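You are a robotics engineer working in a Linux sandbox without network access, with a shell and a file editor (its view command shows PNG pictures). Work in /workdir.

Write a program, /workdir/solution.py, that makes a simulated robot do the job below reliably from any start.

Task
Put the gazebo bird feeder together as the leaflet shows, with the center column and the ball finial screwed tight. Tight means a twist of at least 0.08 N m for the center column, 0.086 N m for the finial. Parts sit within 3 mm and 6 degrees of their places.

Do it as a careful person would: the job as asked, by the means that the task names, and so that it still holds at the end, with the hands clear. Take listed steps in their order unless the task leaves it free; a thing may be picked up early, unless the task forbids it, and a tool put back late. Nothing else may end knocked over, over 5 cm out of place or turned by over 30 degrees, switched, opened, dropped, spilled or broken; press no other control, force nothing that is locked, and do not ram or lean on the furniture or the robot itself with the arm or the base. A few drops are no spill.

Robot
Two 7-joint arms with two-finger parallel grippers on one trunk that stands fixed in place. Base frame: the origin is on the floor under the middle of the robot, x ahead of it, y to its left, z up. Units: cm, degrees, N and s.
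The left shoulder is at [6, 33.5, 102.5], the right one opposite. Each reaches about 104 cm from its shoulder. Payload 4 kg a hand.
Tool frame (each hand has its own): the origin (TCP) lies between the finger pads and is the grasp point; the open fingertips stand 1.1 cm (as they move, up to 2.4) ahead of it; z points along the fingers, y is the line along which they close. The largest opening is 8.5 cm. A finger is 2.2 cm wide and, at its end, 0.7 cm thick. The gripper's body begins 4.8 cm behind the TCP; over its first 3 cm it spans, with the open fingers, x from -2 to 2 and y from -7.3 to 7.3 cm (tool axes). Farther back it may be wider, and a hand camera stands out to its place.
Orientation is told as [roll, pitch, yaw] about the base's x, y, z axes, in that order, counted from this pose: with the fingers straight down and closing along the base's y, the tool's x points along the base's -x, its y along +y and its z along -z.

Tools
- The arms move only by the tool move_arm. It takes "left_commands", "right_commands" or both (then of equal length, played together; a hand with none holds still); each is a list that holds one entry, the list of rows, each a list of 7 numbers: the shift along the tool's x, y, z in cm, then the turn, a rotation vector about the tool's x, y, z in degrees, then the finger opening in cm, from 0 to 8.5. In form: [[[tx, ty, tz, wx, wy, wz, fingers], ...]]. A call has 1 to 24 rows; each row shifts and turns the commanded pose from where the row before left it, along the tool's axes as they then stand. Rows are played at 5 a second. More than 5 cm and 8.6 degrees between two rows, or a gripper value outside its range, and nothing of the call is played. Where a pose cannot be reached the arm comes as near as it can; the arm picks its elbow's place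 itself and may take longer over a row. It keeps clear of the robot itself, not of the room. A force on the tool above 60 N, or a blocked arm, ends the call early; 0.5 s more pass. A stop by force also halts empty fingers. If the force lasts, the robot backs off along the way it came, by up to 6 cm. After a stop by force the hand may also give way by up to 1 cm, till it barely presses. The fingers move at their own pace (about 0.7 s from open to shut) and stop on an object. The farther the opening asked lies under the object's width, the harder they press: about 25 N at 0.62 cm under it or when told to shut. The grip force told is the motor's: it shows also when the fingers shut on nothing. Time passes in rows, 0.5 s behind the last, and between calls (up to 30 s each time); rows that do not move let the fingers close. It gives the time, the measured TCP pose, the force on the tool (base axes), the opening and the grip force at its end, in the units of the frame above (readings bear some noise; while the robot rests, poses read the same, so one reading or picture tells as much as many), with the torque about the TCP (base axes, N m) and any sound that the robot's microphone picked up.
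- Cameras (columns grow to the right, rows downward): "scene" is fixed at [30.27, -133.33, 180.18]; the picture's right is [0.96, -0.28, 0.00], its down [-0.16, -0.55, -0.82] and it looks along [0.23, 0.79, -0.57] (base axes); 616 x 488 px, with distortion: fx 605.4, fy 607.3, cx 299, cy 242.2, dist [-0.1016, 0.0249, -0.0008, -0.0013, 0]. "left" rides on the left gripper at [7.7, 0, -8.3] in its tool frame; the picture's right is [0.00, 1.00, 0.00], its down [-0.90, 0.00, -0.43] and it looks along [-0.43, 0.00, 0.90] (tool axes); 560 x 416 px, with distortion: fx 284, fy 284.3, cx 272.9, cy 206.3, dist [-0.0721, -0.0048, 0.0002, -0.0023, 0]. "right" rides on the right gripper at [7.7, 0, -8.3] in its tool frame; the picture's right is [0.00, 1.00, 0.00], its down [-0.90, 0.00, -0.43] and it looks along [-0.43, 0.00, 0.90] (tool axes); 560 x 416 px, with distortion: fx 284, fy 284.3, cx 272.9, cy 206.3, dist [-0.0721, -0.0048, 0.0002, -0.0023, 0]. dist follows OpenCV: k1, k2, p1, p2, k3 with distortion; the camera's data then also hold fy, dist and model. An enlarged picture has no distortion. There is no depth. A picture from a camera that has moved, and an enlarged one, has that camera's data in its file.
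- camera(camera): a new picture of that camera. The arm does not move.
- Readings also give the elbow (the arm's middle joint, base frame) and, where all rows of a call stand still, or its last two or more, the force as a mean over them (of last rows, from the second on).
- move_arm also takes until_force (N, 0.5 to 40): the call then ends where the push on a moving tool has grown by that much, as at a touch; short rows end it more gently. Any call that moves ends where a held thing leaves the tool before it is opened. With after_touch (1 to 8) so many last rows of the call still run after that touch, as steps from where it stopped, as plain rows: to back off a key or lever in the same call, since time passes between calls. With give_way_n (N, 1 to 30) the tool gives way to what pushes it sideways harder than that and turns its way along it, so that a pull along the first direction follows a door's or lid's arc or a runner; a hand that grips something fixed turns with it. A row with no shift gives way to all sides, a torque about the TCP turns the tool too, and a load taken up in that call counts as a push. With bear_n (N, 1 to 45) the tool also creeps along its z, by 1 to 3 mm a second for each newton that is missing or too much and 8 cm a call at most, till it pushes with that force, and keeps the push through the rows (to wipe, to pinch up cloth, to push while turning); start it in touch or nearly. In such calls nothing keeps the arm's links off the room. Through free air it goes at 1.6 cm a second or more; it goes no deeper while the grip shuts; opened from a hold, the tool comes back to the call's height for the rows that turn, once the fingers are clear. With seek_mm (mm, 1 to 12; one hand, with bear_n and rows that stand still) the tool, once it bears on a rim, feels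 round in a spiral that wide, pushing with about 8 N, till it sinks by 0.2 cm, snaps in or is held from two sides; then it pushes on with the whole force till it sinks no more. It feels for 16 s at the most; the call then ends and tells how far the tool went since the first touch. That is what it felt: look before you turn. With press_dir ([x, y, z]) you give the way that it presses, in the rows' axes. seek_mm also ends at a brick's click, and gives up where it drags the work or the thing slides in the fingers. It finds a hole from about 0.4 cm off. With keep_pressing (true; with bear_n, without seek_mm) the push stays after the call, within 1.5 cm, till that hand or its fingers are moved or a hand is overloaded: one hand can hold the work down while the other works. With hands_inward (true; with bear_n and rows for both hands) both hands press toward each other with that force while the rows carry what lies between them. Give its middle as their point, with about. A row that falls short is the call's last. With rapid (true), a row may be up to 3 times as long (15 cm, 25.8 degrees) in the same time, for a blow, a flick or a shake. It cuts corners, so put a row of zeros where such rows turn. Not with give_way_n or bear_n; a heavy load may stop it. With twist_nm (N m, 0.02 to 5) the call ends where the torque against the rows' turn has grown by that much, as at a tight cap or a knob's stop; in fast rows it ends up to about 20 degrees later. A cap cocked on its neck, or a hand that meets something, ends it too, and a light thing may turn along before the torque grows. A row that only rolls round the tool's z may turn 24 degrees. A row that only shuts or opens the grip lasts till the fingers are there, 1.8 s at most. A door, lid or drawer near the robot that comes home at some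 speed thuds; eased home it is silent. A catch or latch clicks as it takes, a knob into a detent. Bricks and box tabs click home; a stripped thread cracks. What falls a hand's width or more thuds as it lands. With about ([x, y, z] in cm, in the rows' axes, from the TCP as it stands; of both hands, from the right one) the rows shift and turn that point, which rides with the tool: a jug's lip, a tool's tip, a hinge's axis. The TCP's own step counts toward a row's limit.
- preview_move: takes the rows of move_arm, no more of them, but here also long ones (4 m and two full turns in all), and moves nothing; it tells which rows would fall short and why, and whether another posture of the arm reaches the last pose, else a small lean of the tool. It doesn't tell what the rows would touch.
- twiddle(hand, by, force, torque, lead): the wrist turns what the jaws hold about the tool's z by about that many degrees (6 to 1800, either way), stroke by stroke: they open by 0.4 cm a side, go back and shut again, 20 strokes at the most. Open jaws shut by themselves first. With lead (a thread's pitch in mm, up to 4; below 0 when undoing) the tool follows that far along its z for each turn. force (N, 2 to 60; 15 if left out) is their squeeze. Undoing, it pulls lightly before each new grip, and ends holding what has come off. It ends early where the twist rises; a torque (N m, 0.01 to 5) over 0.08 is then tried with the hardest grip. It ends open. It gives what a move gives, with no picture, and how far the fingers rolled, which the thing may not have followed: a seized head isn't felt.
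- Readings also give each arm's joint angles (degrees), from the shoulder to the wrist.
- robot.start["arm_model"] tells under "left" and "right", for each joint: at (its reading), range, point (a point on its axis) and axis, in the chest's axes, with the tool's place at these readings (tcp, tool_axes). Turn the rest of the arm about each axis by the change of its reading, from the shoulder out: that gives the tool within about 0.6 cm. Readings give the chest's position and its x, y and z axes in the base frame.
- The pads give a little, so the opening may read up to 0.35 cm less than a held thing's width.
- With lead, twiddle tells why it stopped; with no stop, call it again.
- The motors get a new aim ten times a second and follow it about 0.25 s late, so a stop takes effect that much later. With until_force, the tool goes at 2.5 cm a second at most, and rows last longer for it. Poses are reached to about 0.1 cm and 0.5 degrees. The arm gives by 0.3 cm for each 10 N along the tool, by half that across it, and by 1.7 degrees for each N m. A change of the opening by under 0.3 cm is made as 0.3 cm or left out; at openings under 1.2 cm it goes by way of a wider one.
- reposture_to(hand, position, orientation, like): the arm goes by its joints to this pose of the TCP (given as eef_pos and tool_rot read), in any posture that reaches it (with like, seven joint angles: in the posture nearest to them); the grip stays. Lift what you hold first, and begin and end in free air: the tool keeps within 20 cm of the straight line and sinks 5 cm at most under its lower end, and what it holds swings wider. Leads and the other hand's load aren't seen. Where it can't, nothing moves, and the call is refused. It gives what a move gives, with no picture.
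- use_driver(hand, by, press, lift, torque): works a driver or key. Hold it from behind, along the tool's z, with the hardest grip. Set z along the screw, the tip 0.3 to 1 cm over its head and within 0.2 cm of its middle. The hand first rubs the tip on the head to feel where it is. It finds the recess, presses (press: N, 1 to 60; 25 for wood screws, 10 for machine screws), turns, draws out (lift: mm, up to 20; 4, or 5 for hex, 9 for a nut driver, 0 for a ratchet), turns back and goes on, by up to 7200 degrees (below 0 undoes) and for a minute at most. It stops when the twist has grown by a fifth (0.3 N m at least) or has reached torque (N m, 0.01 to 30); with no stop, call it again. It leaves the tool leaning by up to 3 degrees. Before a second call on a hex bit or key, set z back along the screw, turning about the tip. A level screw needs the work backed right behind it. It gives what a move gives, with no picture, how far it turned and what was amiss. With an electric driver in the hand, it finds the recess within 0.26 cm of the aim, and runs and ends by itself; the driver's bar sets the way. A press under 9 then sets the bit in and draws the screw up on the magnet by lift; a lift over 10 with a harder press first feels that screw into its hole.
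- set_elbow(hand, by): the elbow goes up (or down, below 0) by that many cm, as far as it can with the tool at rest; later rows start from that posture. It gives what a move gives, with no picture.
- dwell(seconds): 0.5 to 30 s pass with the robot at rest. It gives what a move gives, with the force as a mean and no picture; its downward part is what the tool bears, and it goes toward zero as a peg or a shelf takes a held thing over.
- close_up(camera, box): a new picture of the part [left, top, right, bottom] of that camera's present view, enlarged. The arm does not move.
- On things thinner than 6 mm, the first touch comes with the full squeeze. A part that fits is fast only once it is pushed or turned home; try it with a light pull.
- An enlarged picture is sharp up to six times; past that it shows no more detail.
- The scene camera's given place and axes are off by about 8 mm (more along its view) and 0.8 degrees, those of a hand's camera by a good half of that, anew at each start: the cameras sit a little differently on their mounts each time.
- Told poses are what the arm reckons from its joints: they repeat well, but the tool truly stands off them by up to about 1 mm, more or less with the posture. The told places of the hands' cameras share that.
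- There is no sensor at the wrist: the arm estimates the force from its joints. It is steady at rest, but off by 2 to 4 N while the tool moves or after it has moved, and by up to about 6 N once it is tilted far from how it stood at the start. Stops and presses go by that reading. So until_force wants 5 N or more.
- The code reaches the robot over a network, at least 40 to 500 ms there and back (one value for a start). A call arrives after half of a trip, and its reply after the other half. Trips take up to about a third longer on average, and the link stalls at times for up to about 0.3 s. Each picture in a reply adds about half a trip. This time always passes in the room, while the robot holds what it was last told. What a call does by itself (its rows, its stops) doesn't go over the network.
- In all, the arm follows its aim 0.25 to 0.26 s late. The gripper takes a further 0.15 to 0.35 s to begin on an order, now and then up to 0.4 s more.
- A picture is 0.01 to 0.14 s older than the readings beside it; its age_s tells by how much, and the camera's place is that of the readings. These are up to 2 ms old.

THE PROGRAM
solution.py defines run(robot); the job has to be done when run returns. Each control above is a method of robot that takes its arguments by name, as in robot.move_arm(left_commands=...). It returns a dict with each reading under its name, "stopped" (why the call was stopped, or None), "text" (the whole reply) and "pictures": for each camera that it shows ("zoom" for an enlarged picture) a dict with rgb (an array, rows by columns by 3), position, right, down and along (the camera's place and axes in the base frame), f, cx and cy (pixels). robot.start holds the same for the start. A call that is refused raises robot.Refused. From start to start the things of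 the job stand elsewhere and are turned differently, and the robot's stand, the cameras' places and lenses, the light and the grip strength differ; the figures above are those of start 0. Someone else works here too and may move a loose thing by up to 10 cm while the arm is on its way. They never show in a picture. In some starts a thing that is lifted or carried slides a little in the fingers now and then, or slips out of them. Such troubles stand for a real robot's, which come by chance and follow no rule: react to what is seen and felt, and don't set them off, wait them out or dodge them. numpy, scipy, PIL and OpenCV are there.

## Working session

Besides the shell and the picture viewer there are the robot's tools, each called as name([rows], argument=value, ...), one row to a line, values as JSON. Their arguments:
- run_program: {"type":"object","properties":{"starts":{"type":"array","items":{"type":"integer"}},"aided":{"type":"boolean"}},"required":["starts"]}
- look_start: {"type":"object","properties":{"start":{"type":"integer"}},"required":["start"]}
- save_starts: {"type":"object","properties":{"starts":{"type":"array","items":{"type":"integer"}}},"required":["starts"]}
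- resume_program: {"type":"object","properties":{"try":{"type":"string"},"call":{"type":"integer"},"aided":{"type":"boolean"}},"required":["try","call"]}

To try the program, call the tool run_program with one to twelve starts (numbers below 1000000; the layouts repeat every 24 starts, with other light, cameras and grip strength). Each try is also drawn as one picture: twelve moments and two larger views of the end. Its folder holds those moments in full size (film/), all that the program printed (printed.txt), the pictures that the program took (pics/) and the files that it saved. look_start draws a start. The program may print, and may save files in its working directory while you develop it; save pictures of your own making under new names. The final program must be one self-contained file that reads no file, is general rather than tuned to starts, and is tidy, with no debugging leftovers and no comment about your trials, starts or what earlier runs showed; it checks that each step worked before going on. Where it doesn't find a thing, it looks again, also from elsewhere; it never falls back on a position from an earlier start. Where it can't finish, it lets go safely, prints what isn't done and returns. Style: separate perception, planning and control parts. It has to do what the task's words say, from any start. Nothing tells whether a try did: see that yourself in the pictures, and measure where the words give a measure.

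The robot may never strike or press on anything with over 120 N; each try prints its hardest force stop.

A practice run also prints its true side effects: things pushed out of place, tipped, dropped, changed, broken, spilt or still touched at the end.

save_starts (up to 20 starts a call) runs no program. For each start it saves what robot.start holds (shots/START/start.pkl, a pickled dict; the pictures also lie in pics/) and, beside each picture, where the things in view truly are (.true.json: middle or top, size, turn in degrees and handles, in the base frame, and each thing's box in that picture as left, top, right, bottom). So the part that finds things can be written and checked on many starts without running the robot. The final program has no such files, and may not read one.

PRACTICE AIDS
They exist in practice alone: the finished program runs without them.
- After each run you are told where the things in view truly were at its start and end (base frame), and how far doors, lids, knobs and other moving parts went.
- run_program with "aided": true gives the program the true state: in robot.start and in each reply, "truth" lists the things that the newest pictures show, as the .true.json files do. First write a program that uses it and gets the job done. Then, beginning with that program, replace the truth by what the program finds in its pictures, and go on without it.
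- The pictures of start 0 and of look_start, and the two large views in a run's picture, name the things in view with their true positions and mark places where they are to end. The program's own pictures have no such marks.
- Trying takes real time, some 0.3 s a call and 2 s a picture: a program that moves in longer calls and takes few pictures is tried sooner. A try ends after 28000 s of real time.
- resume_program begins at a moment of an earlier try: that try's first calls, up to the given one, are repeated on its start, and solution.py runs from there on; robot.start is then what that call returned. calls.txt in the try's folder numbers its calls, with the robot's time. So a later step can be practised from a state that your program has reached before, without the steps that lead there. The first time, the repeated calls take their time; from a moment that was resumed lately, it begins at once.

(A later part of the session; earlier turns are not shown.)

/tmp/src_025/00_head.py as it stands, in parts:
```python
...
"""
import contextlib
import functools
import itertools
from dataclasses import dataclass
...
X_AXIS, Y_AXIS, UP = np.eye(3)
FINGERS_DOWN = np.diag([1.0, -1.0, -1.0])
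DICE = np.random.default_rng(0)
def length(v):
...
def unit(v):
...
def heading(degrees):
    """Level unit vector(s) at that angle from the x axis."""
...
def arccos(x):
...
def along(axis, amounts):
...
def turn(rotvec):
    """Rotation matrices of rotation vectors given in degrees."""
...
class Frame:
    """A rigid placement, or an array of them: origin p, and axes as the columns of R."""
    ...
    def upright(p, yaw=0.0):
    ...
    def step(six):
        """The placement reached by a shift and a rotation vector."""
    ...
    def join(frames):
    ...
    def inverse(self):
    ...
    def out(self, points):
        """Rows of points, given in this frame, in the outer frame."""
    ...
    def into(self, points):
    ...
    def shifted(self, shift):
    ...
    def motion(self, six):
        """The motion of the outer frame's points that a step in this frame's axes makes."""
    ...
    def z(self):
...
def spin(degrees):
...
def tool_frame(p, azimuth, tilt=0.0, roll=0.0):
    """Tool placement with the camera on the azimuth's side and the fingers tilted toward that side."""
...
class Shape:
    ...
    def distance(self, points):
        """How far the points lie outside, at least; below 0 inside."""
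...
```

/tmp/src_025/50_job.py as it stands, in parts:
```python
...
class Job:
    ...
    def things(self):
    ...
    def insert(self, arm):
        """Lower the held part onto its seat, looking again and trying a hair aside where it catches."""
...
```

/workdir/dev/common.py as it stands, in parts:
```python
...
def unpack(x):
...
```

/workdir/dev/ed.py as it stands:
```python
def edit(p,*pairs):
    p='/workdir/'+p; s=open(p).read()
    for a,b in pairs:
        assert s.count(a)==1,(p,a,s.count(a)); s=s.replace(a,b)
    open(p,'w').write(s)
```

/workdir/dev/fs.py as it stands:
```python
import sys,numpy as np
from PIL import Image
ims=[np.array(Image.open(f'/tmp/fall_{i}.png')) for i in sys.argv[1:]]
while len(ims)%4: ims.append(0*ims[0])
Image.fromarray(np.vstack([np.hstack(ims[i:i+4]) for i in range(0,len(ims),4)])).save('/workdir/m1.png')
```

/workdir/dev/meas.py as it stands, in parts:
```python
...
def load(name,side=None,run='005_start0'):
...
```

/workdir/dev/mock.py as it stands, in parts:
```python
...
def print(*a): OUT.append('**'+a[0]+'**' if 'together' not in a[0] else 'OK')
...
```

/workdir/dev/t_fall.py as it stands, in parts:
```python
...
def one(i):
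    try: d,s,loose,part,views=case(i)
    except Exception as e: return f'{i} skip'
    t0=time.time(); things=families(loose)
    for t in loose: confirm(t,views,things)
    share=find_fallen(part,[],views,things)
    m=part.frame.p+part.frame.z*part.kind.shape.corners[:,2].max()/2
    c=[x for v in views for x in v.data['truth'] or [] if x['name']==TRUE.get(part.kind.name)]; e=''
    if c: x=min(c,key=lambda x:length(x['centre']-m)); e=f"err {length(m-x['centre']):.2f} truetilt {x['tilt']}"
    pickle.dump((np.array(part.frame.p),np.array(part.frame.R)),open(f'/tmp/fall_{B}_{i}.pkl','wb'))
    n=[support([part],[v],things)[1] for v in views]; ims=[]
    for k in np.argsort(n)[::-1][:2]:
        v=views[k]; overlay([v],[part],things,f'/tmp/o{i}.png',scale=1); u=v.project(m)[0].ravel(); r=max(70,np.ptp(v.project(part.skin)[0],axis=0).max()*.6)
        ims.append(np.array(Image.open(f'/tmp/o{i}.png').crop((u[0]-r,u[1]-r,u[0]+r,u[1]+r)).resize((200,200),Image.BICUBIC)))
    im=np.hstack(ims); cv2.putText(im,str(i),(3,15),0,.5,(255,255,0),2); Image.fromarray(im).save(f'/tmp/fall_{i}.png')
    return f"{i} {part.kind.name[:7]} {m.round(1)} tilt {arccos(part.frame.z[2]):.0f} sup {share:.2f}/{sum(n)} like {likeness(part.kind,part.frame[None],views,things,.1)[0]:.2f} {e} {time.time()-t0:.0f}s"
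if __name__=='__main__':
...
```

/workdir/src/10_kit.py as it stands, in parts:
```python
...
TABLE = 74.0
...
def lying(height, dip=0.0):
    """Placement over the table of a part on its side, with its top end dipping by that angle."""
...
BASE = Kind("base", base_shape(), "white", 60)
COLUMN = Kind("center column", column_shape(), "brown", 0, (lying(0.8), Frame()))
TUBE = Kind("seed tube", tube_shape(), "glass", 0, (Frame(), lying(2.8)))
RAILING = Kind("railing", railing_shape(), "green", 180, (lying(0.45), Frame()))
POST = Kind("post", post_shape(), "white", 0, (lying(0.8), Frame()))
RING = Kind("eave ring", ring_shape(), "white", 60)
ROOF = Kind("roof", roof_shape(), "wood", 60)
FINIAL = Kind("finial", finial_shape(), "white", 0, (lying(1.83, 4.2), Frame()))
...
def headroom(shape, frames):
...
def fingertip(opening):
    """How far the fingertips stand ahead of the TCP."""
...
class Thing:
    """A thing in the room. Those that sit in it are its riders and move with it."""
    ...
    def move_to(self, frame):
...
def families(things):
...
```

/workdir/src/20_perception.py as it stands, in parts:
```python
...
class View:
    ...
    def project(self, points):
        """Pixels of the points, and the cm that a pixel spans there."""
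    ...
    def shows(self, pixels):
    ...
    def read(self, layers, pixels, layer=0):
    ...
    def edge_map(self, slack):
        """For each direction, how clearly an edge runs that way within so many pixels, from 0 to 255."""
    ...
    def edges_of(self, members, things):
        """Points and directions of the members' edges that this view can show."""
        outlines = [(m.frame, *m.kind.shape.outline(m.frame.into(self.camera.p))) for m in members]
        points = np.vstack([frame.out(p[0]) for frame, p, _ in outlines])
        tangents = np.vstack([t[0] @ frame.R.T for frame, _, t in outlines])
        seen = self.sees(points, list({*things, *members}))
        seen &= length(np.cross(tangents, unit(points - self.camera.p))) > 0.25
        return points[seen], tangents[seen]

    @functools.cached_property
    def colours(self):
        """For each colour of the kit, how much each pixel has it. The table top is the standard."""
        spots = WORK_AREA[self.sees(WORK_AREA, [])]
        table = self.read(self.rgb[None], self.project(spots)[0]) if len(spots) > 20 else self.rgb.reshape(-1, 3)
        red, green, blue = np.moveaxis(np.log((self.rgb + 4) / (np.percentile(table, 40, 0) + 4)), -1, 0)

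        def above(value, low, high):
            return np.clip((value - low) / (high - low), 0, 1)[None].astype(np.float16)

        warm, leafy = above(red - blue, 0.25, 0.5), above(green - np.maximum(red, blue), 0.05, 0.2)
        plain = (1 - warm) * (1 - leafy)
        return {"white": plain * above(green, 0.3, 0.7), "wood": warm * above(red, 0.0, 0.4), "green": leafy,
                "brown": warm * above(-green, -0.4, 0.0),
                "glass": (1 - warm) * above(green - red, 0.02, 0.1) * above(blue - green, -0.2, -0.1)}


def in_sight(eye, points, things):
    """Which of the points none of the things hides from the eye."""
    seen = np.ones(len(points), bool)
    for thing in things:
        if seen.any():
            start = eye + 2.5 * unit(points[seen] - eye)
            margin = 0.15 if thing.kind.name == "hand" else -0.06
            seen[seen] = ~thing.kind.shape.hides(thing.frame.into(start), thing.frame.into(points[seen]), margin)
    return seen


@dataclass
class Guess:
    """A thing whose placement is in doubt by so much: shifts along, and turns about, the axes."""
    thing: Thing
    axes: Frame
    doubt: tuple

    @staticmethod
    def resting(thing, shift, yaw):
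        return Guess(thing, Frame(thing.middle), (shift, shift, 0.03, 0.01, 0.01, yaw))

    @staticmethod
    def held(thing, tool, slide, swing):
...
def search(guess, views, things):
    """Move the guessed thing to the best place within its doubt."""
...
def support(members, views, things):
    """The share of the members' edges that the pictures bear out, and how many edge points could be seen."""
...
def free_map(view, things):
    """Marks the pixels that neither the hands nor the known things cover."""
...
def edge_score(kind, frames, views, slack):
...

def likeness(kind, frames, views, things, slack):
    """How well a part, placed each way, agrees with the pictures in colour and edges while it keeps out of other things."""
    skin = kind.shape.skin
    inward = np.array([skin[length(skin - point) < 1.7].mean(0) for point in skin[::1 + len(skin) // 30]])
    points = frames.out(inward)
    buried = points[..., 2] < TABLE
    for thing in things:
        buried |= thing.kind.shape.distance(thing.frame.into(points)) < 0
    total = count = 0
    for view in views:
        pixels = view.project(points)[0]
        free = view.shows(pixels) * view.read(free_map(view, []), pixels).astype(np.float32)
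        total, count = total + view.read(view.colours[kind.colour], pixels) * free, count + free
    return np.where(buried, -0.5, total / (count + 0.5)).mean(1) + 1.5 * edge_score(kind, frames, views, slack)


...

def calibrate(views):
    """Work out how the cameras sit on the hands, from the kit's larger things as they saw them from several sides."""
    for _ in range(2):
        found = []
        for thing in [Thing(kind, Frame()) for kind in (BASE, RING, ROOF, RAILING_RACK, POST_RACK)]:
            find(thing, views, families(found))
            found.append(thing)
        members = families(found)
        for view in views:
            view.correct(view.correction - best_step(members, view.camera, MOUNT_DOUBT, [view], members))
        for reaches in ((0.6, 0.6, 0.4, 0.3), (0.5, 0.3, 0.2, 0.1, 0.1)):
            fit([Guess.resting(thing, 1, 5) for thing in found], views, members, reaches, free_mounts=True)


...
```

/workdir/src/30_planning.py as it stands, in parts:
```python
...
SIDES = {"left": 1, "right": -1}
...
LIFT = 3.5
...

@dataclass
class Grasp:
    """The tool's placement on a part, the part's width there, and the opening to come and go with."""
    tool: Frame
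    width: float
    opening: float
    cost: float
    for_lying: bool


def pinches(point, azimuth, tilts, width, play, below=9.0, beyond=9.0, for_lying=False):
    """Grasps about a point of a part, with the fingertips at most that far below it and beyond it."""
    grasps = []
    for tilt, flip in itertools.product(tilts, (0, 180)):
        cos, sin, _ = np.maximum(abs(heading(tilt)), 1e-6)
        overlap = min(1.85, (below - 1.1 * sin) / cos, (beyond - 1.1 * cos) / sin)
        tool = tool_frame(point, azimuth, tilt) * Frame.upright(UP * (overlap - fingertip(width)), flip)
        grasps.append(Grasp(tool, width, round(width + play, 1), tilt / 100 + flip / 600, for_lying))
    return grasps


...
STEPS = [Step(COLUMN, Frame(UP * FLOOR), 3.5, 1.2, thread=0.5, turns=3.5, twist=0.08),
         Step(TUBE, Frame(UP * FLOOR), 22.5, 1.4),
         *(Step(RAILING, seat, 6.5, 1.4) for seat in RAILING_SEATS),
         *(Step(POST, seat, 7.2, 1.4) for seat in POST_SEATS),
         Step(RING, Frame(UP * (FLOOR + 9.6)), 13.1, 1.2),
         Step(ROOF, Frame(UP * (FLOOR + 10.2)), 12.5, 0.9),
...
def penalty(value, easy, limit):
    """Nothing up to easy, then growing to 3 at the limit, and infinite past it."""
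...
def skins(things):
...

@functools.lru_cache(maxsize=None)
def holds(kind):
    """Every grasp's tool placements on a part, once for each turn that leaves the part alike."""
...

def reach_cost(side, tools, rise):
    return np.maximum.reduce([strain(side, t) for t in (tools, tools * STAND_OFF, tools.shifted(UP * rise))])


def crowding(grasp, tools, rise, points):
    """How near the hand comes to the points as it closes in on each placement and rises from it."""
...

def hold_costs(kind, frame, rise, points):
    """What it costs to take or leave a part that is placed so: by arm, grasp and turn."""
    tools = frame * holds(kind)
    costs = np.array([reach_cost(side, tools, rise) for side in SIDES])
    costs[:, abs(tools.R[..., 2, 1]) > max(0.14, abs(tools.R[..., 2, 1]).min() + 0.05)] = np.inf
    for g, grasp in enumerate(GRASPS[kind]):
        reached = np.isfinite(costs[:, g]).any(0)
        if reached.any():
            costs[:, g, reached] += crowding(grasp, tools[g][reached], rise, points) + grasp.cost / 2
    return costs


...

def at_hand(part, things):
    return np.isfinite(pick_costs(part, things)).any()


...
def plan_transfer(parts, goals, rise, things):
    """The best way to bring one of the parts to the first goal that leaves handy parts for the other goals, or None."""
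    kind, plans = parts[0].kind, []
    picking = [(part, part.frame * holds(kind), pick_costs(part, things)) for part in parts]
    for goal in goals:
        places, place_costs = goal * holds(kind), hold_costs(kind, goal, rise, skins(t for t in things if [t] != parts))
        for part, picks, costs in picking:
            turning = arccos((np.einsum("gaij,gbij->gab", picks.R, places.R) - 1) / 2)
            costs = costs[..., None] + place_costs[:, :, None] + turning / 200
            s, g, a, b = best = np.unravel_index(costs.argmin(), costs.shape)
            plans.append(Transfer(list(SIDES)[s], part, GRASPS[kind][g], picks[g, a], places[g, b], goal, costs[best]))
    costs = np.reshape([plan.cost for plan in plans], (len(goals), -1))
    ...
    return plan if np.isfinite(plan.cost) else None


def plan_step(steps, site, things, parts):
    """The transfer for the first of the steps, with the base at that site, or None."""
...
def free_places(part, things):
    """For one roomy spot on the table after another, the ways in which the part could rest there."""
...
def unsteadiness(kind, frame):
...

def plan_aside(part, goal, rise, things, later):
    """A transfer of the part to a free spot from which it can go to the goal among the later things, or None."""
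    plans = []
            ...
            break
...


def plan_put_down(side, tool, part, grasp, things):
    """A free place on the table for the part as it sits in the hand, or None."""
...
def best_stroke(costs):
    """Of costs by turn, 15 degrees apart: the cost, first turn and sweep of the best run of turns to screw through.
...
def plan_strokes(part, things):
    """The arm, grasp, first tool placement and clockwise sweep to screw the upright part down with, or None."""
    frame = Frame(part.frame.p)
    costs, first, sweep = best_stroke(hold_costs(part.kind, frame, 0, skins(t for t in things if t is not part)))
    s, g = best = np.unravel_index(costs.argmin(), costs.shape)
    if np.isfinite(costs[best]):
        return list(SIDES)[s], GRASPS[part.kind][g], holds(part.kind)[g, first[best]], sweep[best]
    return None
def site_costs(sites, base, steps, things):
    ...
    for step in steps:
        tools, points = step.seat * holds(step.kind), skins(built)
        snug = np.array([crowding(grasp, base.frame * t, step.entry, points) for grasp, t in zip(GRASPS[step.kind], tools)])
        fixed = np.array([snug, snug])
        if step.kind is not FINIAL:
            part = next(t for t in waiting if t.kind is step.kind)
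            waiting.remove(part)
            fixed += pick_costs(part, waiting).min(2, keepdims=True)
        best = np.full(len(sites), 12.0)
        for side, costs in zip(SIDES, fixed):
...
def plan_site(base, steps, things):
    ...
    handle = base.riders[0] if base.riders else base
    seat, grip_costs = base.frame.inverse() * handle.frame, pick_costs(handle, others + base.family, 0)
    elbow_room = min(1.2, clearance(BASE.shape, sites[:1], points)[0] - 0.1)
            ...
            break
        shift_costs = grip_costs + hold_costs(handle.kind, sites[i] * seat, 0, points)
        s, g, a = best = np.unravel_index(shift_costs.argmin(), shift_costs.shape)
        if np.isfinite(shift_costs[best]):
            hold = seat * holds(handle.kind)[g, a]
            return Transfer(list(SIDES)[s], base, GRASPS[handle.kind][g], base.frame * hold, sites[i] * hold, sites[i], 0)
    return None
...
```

```bash
cd /workdir && cat > /tmp/e.py <<'EOF'
import sys,re; sys.path.insert(0,'dev')
from ed import edit
edit('src/00_head.py',('import contextlib\n','import contextlib\nimport copy\n'))
edit('src/20_perception.py',('''

def in_sight(eye''','''
    def without(self, things):
        """A copy of the view in which the things' edges are rubbed out and their colours tell nothing."""
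        points, tangents = self.edges_of(things, things)
        strokes = self.project(np.stack([points - 0.3 * tangents, points + 0.3 * tangents], 1))[0]
        kept = cv2.polylines(free_map(self, [])[0], strokes.round().astype(np.int32), False, 0, 3)
        rest = copy.copy(self)
        rest.edge_maps = {0: self.edge_map(0) * kept}
        rest.colours = {colour: np.where(free_map(self, [t for t in things if t.kind.colour == colour]), layer, 0.4)
                        for colour, layer in self.colours.items()}
        return rest


def in_sight(eye'''))
s=open('src/20_perception.py').read()
a=s.index('def likeness'); b=s.index('def calibrate')
s=s[:a]+'''def likeness(kind, frames, start, views, things, slack):
    """How likely a part that fell from the start lies each way: by colour, edges, free room and nearness."""
    skin = kind.shape.skin
    points = frames.out(np.array([skin[length(skin - point) < 1.7].mean(0) for point in skin[::1 + len(skin) // 30]]))
    buried = points[..., 2] < TABLE
    for thing in things:
        buried |= thing.kind.shape.distance(thing.frame.into(points)) < 0
    total = count = 0
    for view in views:
        pixels = view.project(points)[0]
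        shown = view.shows(pixels).astype(np.float32)
        total, count = total + view.read(view.colours[kind.colour], pixels) * shown, count + shown
    way = length((frames.out(skin.mean(0)) - start.out(skin.mean(0)))[:, 0, :2])
    return (np.where(buried, -0.5, total / (count + 0.5)).mean(1) + WE * edge_score(kind, frames, views, slack)
            - way / 50 + frames.z @ start.z / 25)


WE = float(os.environ.get('WE', 2.5))


def tumble(kind, start, views, things):
    """The likeliest placement of a part that fell from the start, bred from a swarm of ways in which it could land."""
    middle, count = Frame(kind.shape.skin.mean(0)), 6000
    agility = np.repeat([1, np.degrees(1.5 / length(middle.into(kind.shape.skin)).max())], 3)
    shifts, turns = (DICE.normal(0, DICE.choice(sizes, (count, 1)), (count, 3)) for sizes in ((1, 4, 10), (4, 25, 120)))
    frames = Frame((start * middle).p + shifts, turn(turns) @ start.R) * middle.inverse()
    heights = max(headroom(kind.shape, start), 3) * DICE.uniform(0, 1, count) ** 2
    frames = frames.shifted(along(UP, heights - headroom(kind.shape, frames)))
    for spread, kept in np.geomspace((1.2, 200), (0.1, 10), 10):
        best = frames[np.argsort(-likeness(kind, frames, start, views, things, 0.08 + 0.3 * spread))[:int(kept)]]
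        changes = middle.motion(DICE.normal(0, spread * DICE.uniform(0.2, 1.5, (1500, 1)), (1500, 6)) * agility)
        frames = Frame.join([best, best[DICE.integers(len(best), size=1500)] * changes])
    return frames[0]


def find_fallen(thing, hints, views, things):
    """Look for a part that may stand or lean any way. Puts it at the likeliest place and gives its support there."""
    kind, start, findings = thing.kind, thing.frame, []
    leftovers = [view.without(things) for view in views]
    middle = Frame(kind.shape.skin.mean(0) * UP)
    upsets = middle * Frame(R=turn(along(Y_AXIS, np.arange(0, 360, 90 if kind is RAILING else 180)))) * middle.inverse()
    for frame in Frame.join([tumble(kind, start, leftovers, things) * upsets for _ in range(3)] + hints):
        thing.move_to(frame)
        search(Guess(thing, frame * middle, (0.2, 0.2, 0.5, 2, 2, 2)), views, things)
        share, count = support([thing], views, things)
        share *= count / (count + 10)
        findings.append((2 * share + likeness(kind, thing.frame[None], start, leftovers, things, 0.1)[0], share, thing.frame))
    _, share, frame = max(findings, key=lambda finding: finding[0])
    thing.move_to(frame)
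    return share


'''+s[b:]
open('src/20_perception.py','w').write(s)
edit('dev/t_fall.py',("share=find_fallen(part,[],views,things)","start=part.frame; base=next(t for t in things if t.kind is BASE); share=find_fallen(part,[Frame(*s['origin']),base.frame*STEPS[s['steps'][0]].seat],views,things)"),
("likeness(part.kind,part.frame[None],views,things,.1)","likeness(part.kind,part.frame[None],start,[v.without(things) for v in views],things,.1)"),
("{part.kind.name[:7]} {m.round(1)} tilt","{part.kind.name[:4]} {m.round(1) if not e else ''} tilt"),(" {e} {time.time()-t0:.0f}s"," {e}"),("truetilt","tt"))
EOF
python3 /tmp/e.py;  timeout 570 python3 dev/t_fall.py 025
```

```text
0 cent [71.9 21.9 74.6] tilt 90 sup 0.50/696 like 1.17 
1 seed  tilt 0 sup 0.87/708 like 1.54 err 0.19 tt 0
2 rail  tilt 82 sup 0.65/563 like 1.59 err 1.16 tt 0
3 rail  tilt 78 sup 0.62/569 like 1.29 err 0.73 tt 0
4 post  tilt 86 sup 0.45/404 like 1.44 err 19.04 tt 0
5 post  tilt 69 sup 0.75/429 like 2.09 err 0.31 tt 70
6 eave  tilt 0 sup 0.89/1329 like 1.87 err 0.15 tt 180
8 fini [70.6 -1.5 86.9] tilt 1 sup 0.58/345 like 0.90 
9 cent [57.  23.9 84.8] tilt 6 sup 0.83/345 like 1.82 
10 seed  tilt 1 sup 0.83/398 like 1.49 err 0.23 tt 0
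11 rail  tilt 87 sup 0.63/382 like 1.47 err 0.87 tt 0
12 rail  tilt 98 sup 0.80/594 like 1.73 err 0.25 tt 100
13 post  tilt 36 sup 0.40/206 like 1.14 err 37.31 tt 90
14 cent [64.  32.  86.3] tilt 1 sup 0.78/271 like 1.67 
16 rail  tilt 81 sup 0.58/384 like 1.76 err 1.65 tt 0
17 rail  tilt 92 sup 0.67/388 like 1.84 err 0.21 tt 90
18 post  tilt 180 sup 0.83/305 like 1.69 err 1.34 tt 0
19 post  tilt 1 sup 0.72/281 like 1.49 err 0.13 tt 0
20 eave  tilt 32 sup 0.89/1717 like 1.97 err 0.18 tt 32
21 roof  tilt 1 sup 0.63/1330 like 1.47 err 0.18 tt 1
22 fini [ 74.4 -28.7  75.7] tilt 90 sup 0.66/277 like 1.88 
23 cent [65.9 14.1 84.2] tilt 0 sup 0.87/588 like 2.18 
24 seed  tilt 104 sup 0.26/434 like 0.40 err 46.49 tt 68
25 rail  tilt 37 sup 0.71/422 like 1.67 err 1.17 tt 13
26 post  tilt 89 sup 0.78/464 like 2.37 err 0.21 tt 90
27 post  tilt 89 sup 0.80/422 like 2.07 err 0.20 tt 90
28 eave  tilt 0 sup 0.90/1298 like 2.49 err 0.19 tt 0
29 roof  tilt 1 sup 0.76/1111 like 2.00 err 0.06 tt 0
30 fini [68.7 24.6 75.4] tilt 92 sup 0.71/321 like 2.05 
31 cent [57.1 38.2 87.6] tilt 12 sup 0.71/156 like 1.20 
32 seed  tilt 89 sup 0.70/688 like 1.54 err 0.19 tt 90
33 rail  tilt 90 sup 0.82/433 like 2.12 err 0.13 tt 90
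34 rail  tilt 87 sup 0.49/631 like 1.60 err 0.53 tt 90
```

```bash
cd /workdir && cat > /tmp/e.py <<'EOF'
import sys,re; sys.path.insert(0,'dev')
from ed import edit
s=open('src/20_perception.py').read()
a=s.index('def likeness'); b=s.index('def calibrate')
s=s[:a]+'''@functools.cache
def colour_probes(kind):
    """Points just under a part's surface, and as many a little off it."""
    skin = kind.shape.skin
    chosen = DICE.permutation(skin)[:30]
    under = np.array([skin[length(skin - point) < 1.7].mean(0) for point in chosen])
    return np.vstack([under, chosen + 1.2 * unit(chosen - under)])


def likeness(kind, frames, start, views, things, slack):
    """How likely a part that fell from the start lies each way: by colour, edges, free room and nearness."""
    probes, total, count = frames.out(colour_probes(kind)), 0, 0
    for view in views:
        pixels = view.project(probes)[0]
        shown = view.shows(pixels).astype(np.float32)
        total, count = total + view.read(view.colours[kind.colour], pixels) * shown, count + shown
    (within, around), points = np.split(total / (count + 0.5), 2, 1), np.split(probes, 2, 1)[0]
    buried = points[..., 2] < TABLE
    for thing in things:
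        close = (abs(points - thing.middle) < np.ptp(thing.skin, axis=0) / 2).all(-1)
        buried[close] |= thing.kind.shape.distance(thing.frame.into(points[close])) < 0
    colour = np.where(buried, -0.5, within).mean(1) - 0.7 * around.mean(1)
    way = length((points.mean(1) - start.p)[:, :2])
    return colour + 2.5 * edge_score(kind, frames, views, slack) - way / 50 + frames.z @ start.z / 10


def tumble(kind, start, shift, swing, views, things):
    """The likeliest placement of a part that fell from the start, straying and turning by about so much."""
    middle, count = Frame(kind.shape.skin.mean(0)), 5000
    agility = np.repeat([1, np.degrees(1.5 / length(middle.into(kind.shape.skin)).max())], 3)
    frames = start * middle.motion(DICE.normal(0, np.repeat([shift, swing], 3), (count, 6)))
    heights = max(headroom(kind.shape, start), 3) * DICE.uniform(0, 1, count) ** 2
    frames = frames.shifted(along(UP, heights - headroom(kind.shape, frames)))
    for spread, kept in np.geomspace((min(swing / 15, 1.2), 200), (0.1, 10), 9):
        best = frames[np.argsort(-likeness(kind, frames, start, views, things, 0.08 + 0.3 * spread))[:int(kept)]]
        changes = middle.motion(DICE.normal(0, spread * DICE.uniform(0.2, 1.5, (1200, 1)), (1200, 6)) * agility)
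        frames = Frame.join([best, best[DICE.integers(len(best), size=1200)] * changes])
    return frames[0]


def find_fallen(thing, hints, views, things):
    """Look for a part that may stand or lean any way. Puts it at the likeliest place and gives its support there."""
    kind, start, findings = thing.kind, thing.frame, []
    leftovers = [view.without(things) for view in views]
    middle = Frame(kind.shape.skin.mean(0) * UP)
    upsets = middle * Frame(R=turn(along(Y_AXIS, np.arange(0, 360, 90 if kind is RAILING else 180)))) * middle.inverse()
    landings = [tumble(kind, start, *spread, leftovers, things) for spread in ((1.5, 5), (2, 25), (4, 120), (10, 120))]
    for frame in Frame.join([landing * upsets for landing in landings] + hints):
        thing.move_to(frame)
        for doubt in ((0.3, 0.3, 0.8, 4, 4, 4), (0.15, 0.15, 0.4, 2, 2, 2)):
            search(Guess(thing, thing.frame * middle, doubt), views, things)
        share, count = support([thing], views, things)
        share *= count / (count + 10)
        findings.append((3 * share + likeness(kind, thing.frame[None], start, leftovers, things, 0.1)[0], share, thing.frame))
    _, share, frame = max(findings, key=lambda finding: finding[0])
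    thing.move_to(frame)
    return share


'''+s[b:]
open('src/20_perception.py','w').write(s)
EOF
python3 /tmp/e.py; (python3 dev/t_fall.py 025 > /tmp/fall.txt 2>&1; cat /tmp/fall.txt)
```

```text
0 cent [66.8 22.4 75.1] tilt 87 sup 0.44/493 like 0.83 
1 seed  tilt 0 sup 0.87/711 like 1.61 err 0.20 tt 0
2 rail  tilt 90 sup 0.67/522 like 1.31 err 1.54 tt 0
3 rail  tilt 0 sup 0.62/471 like 1.18 err 0.17 tt 0
4 post  tilt 0 sup 0.67/247 like 0.82 err 0.24 tt 0
5 post  tilt 69 sup 0.76/417 like 1.95 err 0.29 tt 70
6 eave  tilt 0 sup 0.89/1322 like 1.55 err 0.15 tt 180
8 fini [70.6 -1.5 86.9] tilt 1 sup 0.61/340 like 0.69 
9 cent [57.  23.9 84.8] tilt 6 sup 0.83/347 like 1.64 
10 seed  tilt 1 sup 0.82/400 like 1.40 err 0.24 tt 0
11 rail  tilt 88 sup 0.63/374 like 1.28 err 0.86 tt 0
12 rail  tilt 98 sup 0.79/593 like 1.47 err 0.27 tt 100
13 post  tilt 89 sup 0.60/383 like 0.78 err 0.17 tt 90
14 cent [64.  32.1 86.1] tilt 0 sup 0.78/273 like 1.68 
16 rail  tilt 118 sup 0.62/391 like 1.23 err 2.22 tt 0
17 rail  tilt 84 sup 0.66/378 like 1.76 err 0.22 tt 90
18 post  tilt 0 sup 0.80/327 like 1.74 err 0.10 tt 0
19 post  tilt 1 sup 0.71/279 like 1.62 err 0.14 tt 0
20 eave  tilt 32 sup 0.88/1716 like 1.67 err 0.18 tt 32
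21 roof  tilt 1 sup 0.62/1328 like 1.02 err 0.17 tt 1
22 fini [ 74.4 -28.8  75.6] tilt 91 sup 0.67/273 like 1.64 
23 cent [65.9 14.1 84.2] tilt 0 sup 0.87/587 like 2.12 
24 seed  tilt 28 sup 0.11/437 like 0.29 err 42.51 tt 68
25 rail  tilt 35 sup 0.71/443 like 1.64 err 1.72 tt 13
26 post  tilt 89 sup 0.78/464 like 2.23 err 0.21 tt 90
27 post  tilt 89 sup 0.80/420 like 1.91 err 0.22 tt 90
28 eave  tilt 0 sup 0.90/1299 like 2.23 err 0.19 tt 0
29 roof  tilt 1 sup 0.76/1113 like 1.60 err 0.06 tt 0
30 fini [68.7 24.6 75.4] tilt 93 sup 0.73/324 like 1.88 
31 cent [57.  38.8 84.1] tilt 173 sup 0.84/118 like 0.77 
32 seed  tilt 89 sup 0.72/543 like 1.14 err 0.22 tt 90
33 rail  tilt 90 sup 0.81/435 like 1.90 err 0.13 tt 90
34 rail  tilt 90 sup 0.51/590 like 1.23 err 0.22 tt 90
35 post [54.7 26.4 77.1] tilt 89 sup 0.60/239 like 1.50 
36 post  tilt 0 sup 0.76/309 like 1.66 err 0.17 tt 0
37 eave  tilt 10 sup 0.92/1773 like 2.06 err 0.23 tt 10
38 roof  tilt 0 sup 0.76/660 like 1.61 err 0.17 tt 0
39 fini [52.8 23.  79.6] tilt 71 sup 0.22/252 like 0.86 
40 cent [60.4 34.5 86. ] tilt 18 sup 0.28/37 like 0.54 
41 seed  tilt 90 sup 0.83/635 like 1.50 err 0.41 tt 90
43 rail  tilt 61 sup 0.80/436 like 1.52 err 0.15 tt 62
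```

```bash
cd /workdir && python3 dev/fs.py 0 2 11 16 25 31 34 8
```

```text
(no output)
```

View /workdir/m1.png

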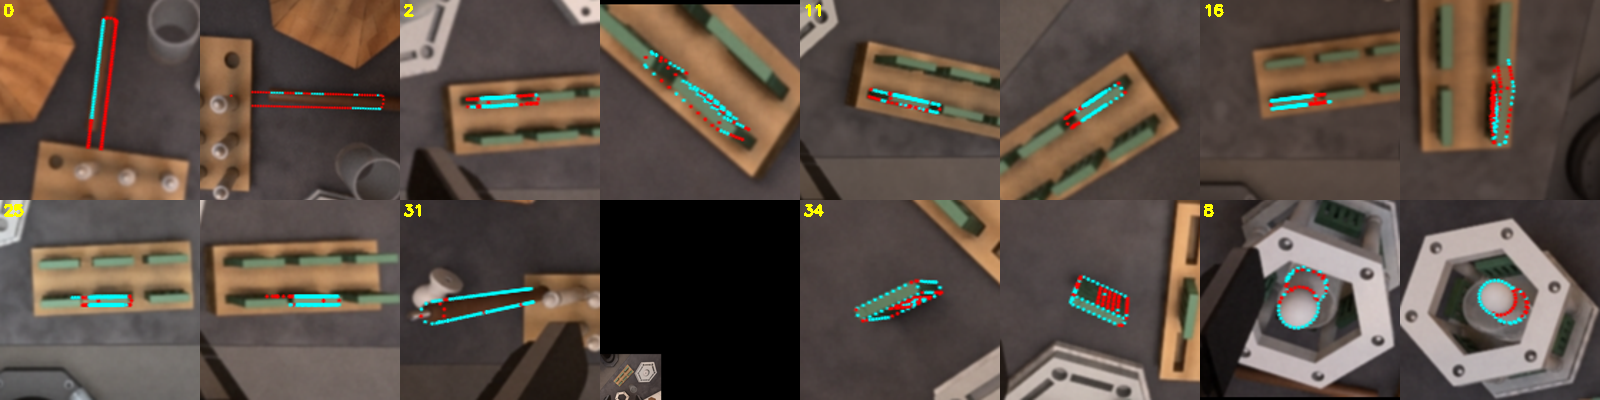

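```bash
cd /workdir && cat > dev/t_pick.py <<'EOF'
__name__='x'
exec(open('/workdir/dev/t_fall.py').read())
__name__='__main__'
def pick(i):
    d=D[i]; run='/workdir/runs/'+d['run']; s=pickle.load(open(f"{run}/s{d['rec']:04d}.pkl",'rb'))
    loose=[unpack(x) for x in s['world']]; things=families(loose); part=things[s['part']]
    part.move_to(Frame(*pickle.load(open(f'/workdir/dev/falls/fall_{B}_{i}.pkl','rb'))))
    if (B,i)==('025',0): part.move_to(Frame.upright((63.08,23.29,74),80.9)*lying(.8))
    base=next(t for t in things if t.kind is BASE); steps=[STEPS[k] for k in s['steps']]; t0=time.time()
    p=plan_step(steps[:1],base.frame,things,[part]); r=f'direct {p.cost:.1f}' if p else None
    if not p and at_hand(part,things):
        p=plan_aside(part,base.frame*steps[0].seat,steps[0].entry,things,[t for t in things if t is not part]); r=f'aside {p.cost:.1f} z {p.goal.z[2]:.0f}' if p else 'NO ASIDE'
    return f"{i} {part.kind.name[:4]} {arccos(part.frame.z[2]):.0f}: {r or 'NO PICK'} {time.time()-t0:.0f}s"
with Pool(2) as p: print(' | '.join(p.map(pick,[int(a) for a in sys.argv[2:]],1)))
EOF
mkdir -p dev/falls; cp /tmp/fall_025_*.pkl dev/falls/; python3 dev/t_pick.py 025 0 1 3 5 6 9 12 13 14 17 18 19 20 21 22 23 26 27 30 32 33 34 35 36 37 41 43
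```

```text
0 cent 90: NO PICK 0s | 1 seed 0: direct 0.8 0s | 3 rail 0: direct 1.6 0s | 5 post 69: NO PICK 0s | 6 eave 0: direct 2.4 0s | 9 cent 6: direct 0.4 0s | 12 rail 98: NO PICK 0s | 13 post 89: direct 6.1 0s | 14 cent 0: direct 0.2 1s | 17 rail 84: NO PICK 0s | 18 post 0: direct 0.4 0s | 19 post 1: direct 0.3 1s | 20 eave 32: direct 0.6 0s | 21 roof 1: direct 0.6 0s | 22 fini 91: direct 2.1 0s | 23 cent 0: direct 0.3 0s | 26 post 89: NO PICK 0s | 27 post 89: NO PICK 0s | 30 fini 93: direct 2.1 0s | 32 seed 89: NO PICK 0s | 33 rail 90: NO ASIDE 1s | 34 rail 90: direct 5.9 0s | 35 post 89: NO PICK 0s | 36 post 0: direct 0.3 1s | 37 eave 10: direct 2.1 0s | 41 seed 90: NO PICK 0s | 43 rail 61: NO PICK 0s
```

```bash
cd /workdir && cat > /tmp/e.py <<'EOF'
import sys,re; sys.path.insert(0,'dev')
from ed import edit
f='src/30_planning.py'
def cut(f,a,b,new):
    s=open(f).read(); i=s.index(a); j=s.index(b,i); open(f,'w').write(s[:i]+new+s[j:])
edit(f,('''    cost: float
    for_lying: bool
''','''    cost: float
'''))
cut(f,'def pinches','@dataclass\nclass Step','''def pinches(point, azimuth, tilts, width, play, below=9.0, beyond=9.0, stance=Frame()):
    """Grasps about a point of a part in that stance, with the fingertips at most that far below and beyond the point."""
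    grasps = []
    for tilt, flip in itertools.product(tilts, (0, 180)):
        cos, sin, _ = np.maximum(abs(heading(tilt)), 1e-6)
        overlap = min(1.85, (below - 1.1 * sin) / cos, (beyond - 1.1 * cos) / sin)
        tool = tool_frame(point, azimuth, tilt) * Frame.upright(UP * (overlap - fingertip(width)), flip)
        grasps.append(Grasp(stance.inverse() * tool, width, round(width + play, 1), tilt / 100 + flip / 600))
    return grasps


def crosswise(heights, azimuth, width, play, beyond, stance=Frame()):
    """Grasps across a part on its side, at these distances from its foot."""
    return [grasp for z in heights for grasp in pinches(UP * z, azimuth, range(60, 121, 15), width, play, 9.0, beyond, stance)]


ANY_TILT = range(0, 76, 15)
GRASPS = {
    BASE: [grasp for way in (0, 180) for grasp in pinches((0, 5.45, 2.0), way, (0, 15, 30, 45), 5.6, 1.2, below=0.6)],
    COLUMN: pinches((0, 0, 17.4), 0, ANY_TILT, 1.6, 1.6),
    TUBE: pinches((0, 0, 8.0), 0, (45, 55, 65, 75, 90), 5.6, 2.0),
    RAILING: pinches((-1.25, 0, 4.6), 0, (33, 40, 47), 0.9, 0.7, below=1.5),
    POST: pinches((0, 0, 8.6), 0, ANY_TILT, 1.6, 1.4),
    RING: [grasp for way, x in ((0, 0), (0, -1.1), (180, 0), (180, 1.1))
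           for grasp in pinches((x, 6.235, 0.9), way, (15, 30, 45), 2.77, 1.1, below=0.7)],
    ROOF: pinches((0, 0, 8.7), 0, (0, 15, 30, 45, 60), 3.81, 1.6, below=1.15),
    FINIAL: pinches((0, 0, 3.1), 0, ANY_TILT, 3.2, 1.6, below=1.9),
}
RAILING_ON_END = Frame((-2.7, 0, 2.3), turn(Y_AXIS * 90))
RESCUE_GRASPS = {
    COLUMN: crosswise((3, 6, 9, 12, 15, 17.4), 0, 1.6, 1.2, 0.6),
    TUBE: crosswise((2, 4.8, 7.6), 0, 5.6, 1.4, 1.5),
    RAILING: crosswise((1.1, 2.7, 4.3), 90, 4.6, 0.9, 0.3) + crosswise((1.1, 2.3, 3.5), 90, 5.4, 0.9, 0.3, RAILING_ON_END)
    + pinches((0, 0, 4.6), 0, (0, 20), 0.9, 1.0, below=1.0)
    + [grasp for stance, top in ((RAILING_ON_END, 3.8), (Frame(UP * 5.4, FINGERS_DOWN), 4.6)) for way in (0, 180)
       for grasp in pinches(UP * top - 1.2 * heading(way), way, (0, 25, 50, 75), 0.9, 1.0, 1.2, 1.2, stance)],
    POST: crosswise((1, 3.5, 6, 8.4), 0, 1.6, 1.1, 0.6) + pinches((0, 0, 1), 0, (135, 160, 180), 1.6, 1.2),
    FINIAL: pinches((0, 0, 3.1), 0, (45, 60, 75, 90, 105, 120), 3.2, 1.4, beyond=1.35),
}


''')
cut(f,'@functools.lru_cache(maxsize=None)\ndef holds','def reach_cost','''def toppled(part):
    return part.frame.z[2] < 0.95


class Holds:
    """The grasps that suit these parts of one kind, and their tool placements for each turn that leaves a part alike."""

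    def __init__(self, *parts):
        kind = parts[0].kind
        self.grasps = GRASPS[kind] + (RESCUE_GRASPS.get(kind, []) if any(map(toppled, parts)) else [])
        self.tools = spin(np.arange(0, 360, kind.period or 15))[None] * Frame.join([g.tool for g in self.grasps])[:, None]


''')
cut(f,'def hold_costs','def at_hand','''def hold_costs(holds, frame, rise, points):
    """What it costs to take or leave a part that is placed so: by arm, grasp and turn."""
    tools = frame * holds.tools
    costs = np.array([reach_cost(side, tools, rise) for side in SIDES]) + penalty(abs(tools.R[..., 2, 1]), 0.1, 0.9)
    for g, grasp in enumerate(holds.grasps):
        reached = np.isfinite(costs[:, g]).any(0)
        if reached.any():
            costs[:, g, reached] += crowding(grasp, tools[g][reached], rise, points) + grasp.cost / 2
    return costs


def pick_costs(part, things, rise=LIFT, holds=None):
    return hold_costs(holds or Holds(part), part.frame, rise, skins(t for t in things if t is not part))


''')
edit(f,('''    kind, plans = parts[0].kind, []
    picking = [(part, part.frame * holds(kind), pick_costs(part, things)) for part in parts]
''','''    holds, plans = Holds(*parts), []
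    picking = [(part, part.frame * holds.tools, pick_costs(part, things, holds=holds)) for part in parts]
'''),
('goal * holds(kind), hold_costs(kind, goal,','goal * holds.tools, hold_costs(holds, goal,'),
('part, GRASPS[kind][g], picks','part, holds.grasps[g], picks'),
('''    frame = Frame(part.frame.p)
    costs, first, sweep = best_stroke(hold_costs(part.kind, frame, 0,''','''    holds = Holds(part)
    costs, first, sweep = best_stroke(hold_costs(holds, Frame(part.frame.p), 0,'''),
('GRASPS[part.kind][g], holds(part.kind)[g, first[best]]','holds.grasps[g], holds.tools[g, first[best]]'),
('''        tools, points = step.seat * holds(step.kind), skins(built)
        snug = np.array([crowding(grasp, base.frame * t, step.entry, points) for grasp, t in zip(GRASPS[step.kind], tools)])
        fixed = np.array([snug, snug])
        if step.kind is not FINIAL:
            part = next(t for t in waiting if t.kind is step.kind)
            waiting.remove(part)
            fixed += pick_costs(part, waiting).min(2, keepdims=True)
''','''        holds, points = Holds(Thing(step.kind, step.seat)), skins(built)
        tools = step.seat * holds.tools
        snug = np.array([crowding(grasp, base.frame * t, step.entry, points) for grasp, t in zip(holds.grasps, tools)])
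        fixed = np.array([snug, snug])
        if step.kind is not FINIAL:
            part = next(t for t in waiting if t.kind is step.kind)
            waiting.remove(part)
            fixed += 0 if toppled(part) else pick_costs(part, waiting).min(2, keepdims=True)
'''),
('''    seat, grip_costs = base''','''    holds, seat, grip_costs = Holds(handle), base'''),
('hold_costs(handle.kind, sites','hold_costs(holds, sites'),
('holds(handle.kind)[g, a]','holds.tools[g, a]'),('GRASPS[handle.kind][g]','holds.grasps[g]'))
cut(f,'def plan_aside','def plan_put_down','''def plan_aside(part, goal, rise, things, later, stages=2):
    """A transfer of the part to a free spot from which it can go to the goal among the later things, or None.

    Where one stopover does not do, this is the transfer to the first of two.
    """
    plans, onward = [], []
    for frames in free_places(part, things + later) if at_hand(part, things) else ():
        for second in filter(None, (plan_transfer([Thing(part.kind, frame)], [goal], rise, later) for frame in frames)):
            onward.append(second)
            first = plan_transfer([part], [second.part.frame], LIFT, things)
            if first:
                first.cost += second.cost + unsteadiness(part.kind, first.goal)
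                plans.append(first)
        if any(plan.cost < 5 + 4 * toppled(part) for plan in plans):
            break
    if plans or stages == 1:
        return min(plans, key=lambda plan: plan.cost, default=None)
    stopovers = [second.part.frame for second in sorted(onward, key=lambda plan: plan.cost)[:4]]
    return next(filter(None, (plan_aside(part, frame, LIFT, things, later, 1) for frame in stopovers)), None)


''')
edit('dev/t_pick.py',("    base=next(","    part.move_to(part.frame.shifted(UP*max(0,-headroom(part.kind.shape,part.frame))))\n    base=next("))
EOF
python3 /tmp/e.py; grep -n "holds(" src/*.py; timeout 570 python3 dev/t_pick.py 025 0 1 3 5 6 9 12 13 14 17 18 19 20 21 22 23 26 27 30 32 33 34 35 36 37 41 43
```

```text
0 cent 90: NO ASIDE 60s | 1 seed 0: direct 0.8 0s | 3 rail 0: direct 1.6 0s | 5 post 69: direct 7.0 0s | 6 eave 0: direct 2.4 0s | 9 cent 6: direct 0.4 0s | 12 rail 98: aside 7.4 z 0 3s | 13 post 89: direct 4.0 0s | 14 cent 0: direct 0.2 0s | 17 rail 84: NO ASIDE 30s | 18 post 0: direct 0.4 0s | 19 post 1: direct 0.3 0s | 20 eave 32: direct 0.8 0s | 21 roof 1: direct 0.6 0s | 22 fini 91: direct 2.1 0s | 23 cent 0: direct 0.3 0s | 26 post 89: NO PICK 0s | 27 post 89: aside 6.8 z 0 4s | 30 fini 93: direct 2.1 0s | 32 seed 89: aside 8.1 z 0 5s | 33 rail 90: aside 7.4 z 0 14s | 34 rail 90: direct 5.9 0s | 35 post 89: aside 7.6 z 0 3s | 36 post 0: direct 0.3 0s | 37 eave 10: direct 1.7 0s | 41 seed 90: direct 5.4 0s | 43 rail 61: direct 5.9 0s
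```

```bash
cd /workdir && cat > /tmp/t.py <<'EOF'
import sys; sys.argv=['','025']
__name__='x'
exec(open('/workdir/dev/t_fall.py').read())
for i in (0,17):
    d=D[i]; run='/workdir/runs/'+d['run']; s=pickle.load(open(f"{run}/s{d['rec']:04d}.pkl",'rb'))
    loose=[unpack(x) for x in s['world']]; things=families(loose); part=things[s['part']]
    part.move_to(Frame(*pickle.load(open(f'/workdir/dev/falls/fall_{B}_{i}.pkl','rb'))))
    if i==0: part.move_to(Frame.upright((63.08,23.29,74),80.9)*lying(.8))
    c=pick_costs(part,things); H=Holds(part); print(i,part.frame.z)
    for sd,g,a in np.argwhere(np.isfinite(c)): t=H.tools[g,a]; print('  ',sd,g,a,c[sd,g,a].round(1),t.p,t.z,t.R[:,0])
    print([ (f.p.mean(0).round(),len(f)) if len(f) else 0 for f in free_places(part,things)])
EOF
python3 /tmp/t.py
```

```text
0 [ 0.99 -0.16  0.  ]
   0 16 18 0.6 [0.   1.75 3.  ] [-0. -1. -0.] [-0. -0.  1.]
   0 26 18 0.7 [0.   1.75 6.  ] [-0. -1. -0.] [-0. -0.  1.]
   0 28 18 1.4 [0.   1.95 5.48] [-0.   -0.97  0.26] [0.   0.26 0.97]
   0 38 18 1.5 [0.   1.95 8.48] [-0.   -0.97  0.26] [0.   0.26 0.97]
[(array([68., 20., 74.]), 1), (array([ 76., -46.,  75.]), 5), (array([ 68., -16.,  74.]), 1), (array([96., 18., 75.]), 9), (array([64., 12., 74.]), 1), (array([ 64., -34.,  74.]), 1)]
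17 [ 0.6  -0.79  0.11]
   0 70 1 2.8 [ 2.67 -0.    1.5 ] [-1.  0. -0.] [-0.  0.  1.]
   0 72 1 2.5 [ 3.21 -0.    0.7 ] [-0.91  0.    0.42] [ 0.42 -0.    0.91]
   0 73 1 3.3 [ 3.21 -0.    0.7 ] [-0.91  0.    0.42] [-0.42  0.   -0.91]
   0 90 1 4.4 [ 2.59 -0.   -0.37] [-0.77  0.    0.64] [-0.64  0.   -0.77]
   0 91 1 5.3 [ 2.59 -0.   -0.37] [-0.77  0.    0.64] [ 0.64 -0.    0.77]
   0 92 1 3.3 [ 2.98 -0.    0.32] [-0.97  0.    0.26] [-0.26  0.   -0.97]
   0 93 1 1.3 [ 2.98 -0.    0.32] [-0.97  0.    0.26] [ 0.26 -0.    0.97]
   0 98 0 4.4 [ 2.59  0.   -0.37] [-0.77 -0.    0.64] [-0.64 -0.   -0.77]
   0 99 0 5.3 [ 2.59  0.   -0.37] [-0.77 -0.    0.64] [ 0.64 -0.    0.77]
   0 100 0 3.3 [2.98 0.   0.32] [-0.97 -0.    0.26] [-0.26 -0.   -0.97]
   0 101 0 1.3 [2.98 0.   0.32] [-0.97 -0.    0.26] [ 0.26 -0.    0.97]
   1 70 1 0.7 [ 2.67 -0.    1.5 ] [-1.  0. -0.] [-0.  0.  1.]
   1 71 1 0.8 [ 2.67 -0.    1.5 ] [-1.  0. -0.] [ 0.  0. -1.]
   1 72 1 0.5 [ 3.21 -0.    0.7 ] [-0.91  0.    0.42] [ 0.42 -0.    0.91]
   1 73 1 0.6 [ 3.21 -0.    0.7 ] [-0.91  0.    0.42] [-0.42  0.   -0.91]
   1 74 1 1.7 [ 2.67 -0.    0.11] [-0.64  0.    0.77] [ 0.77 -0.    0.64]
   1 75 1 1.0 [ 2.67 -0.    0.11] [-0.64  0.    0.77] [-0.77  0.   -0.64]
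   1 76 1 2.9 [ 1.98 -0.   -0.28] [-0.26  0.    0.97] [ 0.97 -0.    0.26]
   1 89 1 2.1 [ 2.   -0.   -0.91] [-0.42  0.    0.91] [ 0.91 -0.    0.42]
   1 90 1 0.6 [ 2.59 -0.   -0.37] [-0.77  0.    0.64] [-0.64  0.   -0.77]
   1 91 1 1.1 [ 2.59 -0.   -0.37] [-0.77  0.    0.64] [ 0.64 -0.    0.77]
   1 92 1 1.0 [ 2.98 -0.    0.32] [-0.97  0.    0.26] [-0.26  0.   -0.97]
   1 93 1 1.2 [ 2.98 -0.    0.32] [-0.97  0.    0.26] [ 0.26 -0.    0.97]
   1 97 0 2.1 [ 2.    0.   -0.91] [-0.42 -0.    0.91] [ 0.91 -0.    0.42]
   1 98 0 0.6 [ 2.59  0.   -0.37] [-0.77 -0.    0.64] [-0.64 -0.   -0.77]
   1 99 0 1.1 [ 2.59  0.   -0.37] [-0.77 -0.    0.64] [ 0.64 -0.    0.77]
   1 100 0 1.0 [2.98 0.   0.32] [-0.97 -0.    0.26] [-0.26 -0.   -0.97]
   1 101 0 1.2 [2.98 0.   0.32] [-0.97 -0.    0.26] [ 0.26 -0.    0.97]
[(array([56., 50., 74.]), 12), (array([64., 50., 74.]), 12), (array([ 54., -46.,  74.]), 12), (array([70., 56., 74.]), 12), (array([ 72., -14.,  74.]), 12), (array([ 70., -48.,  74.]), 12)]
```

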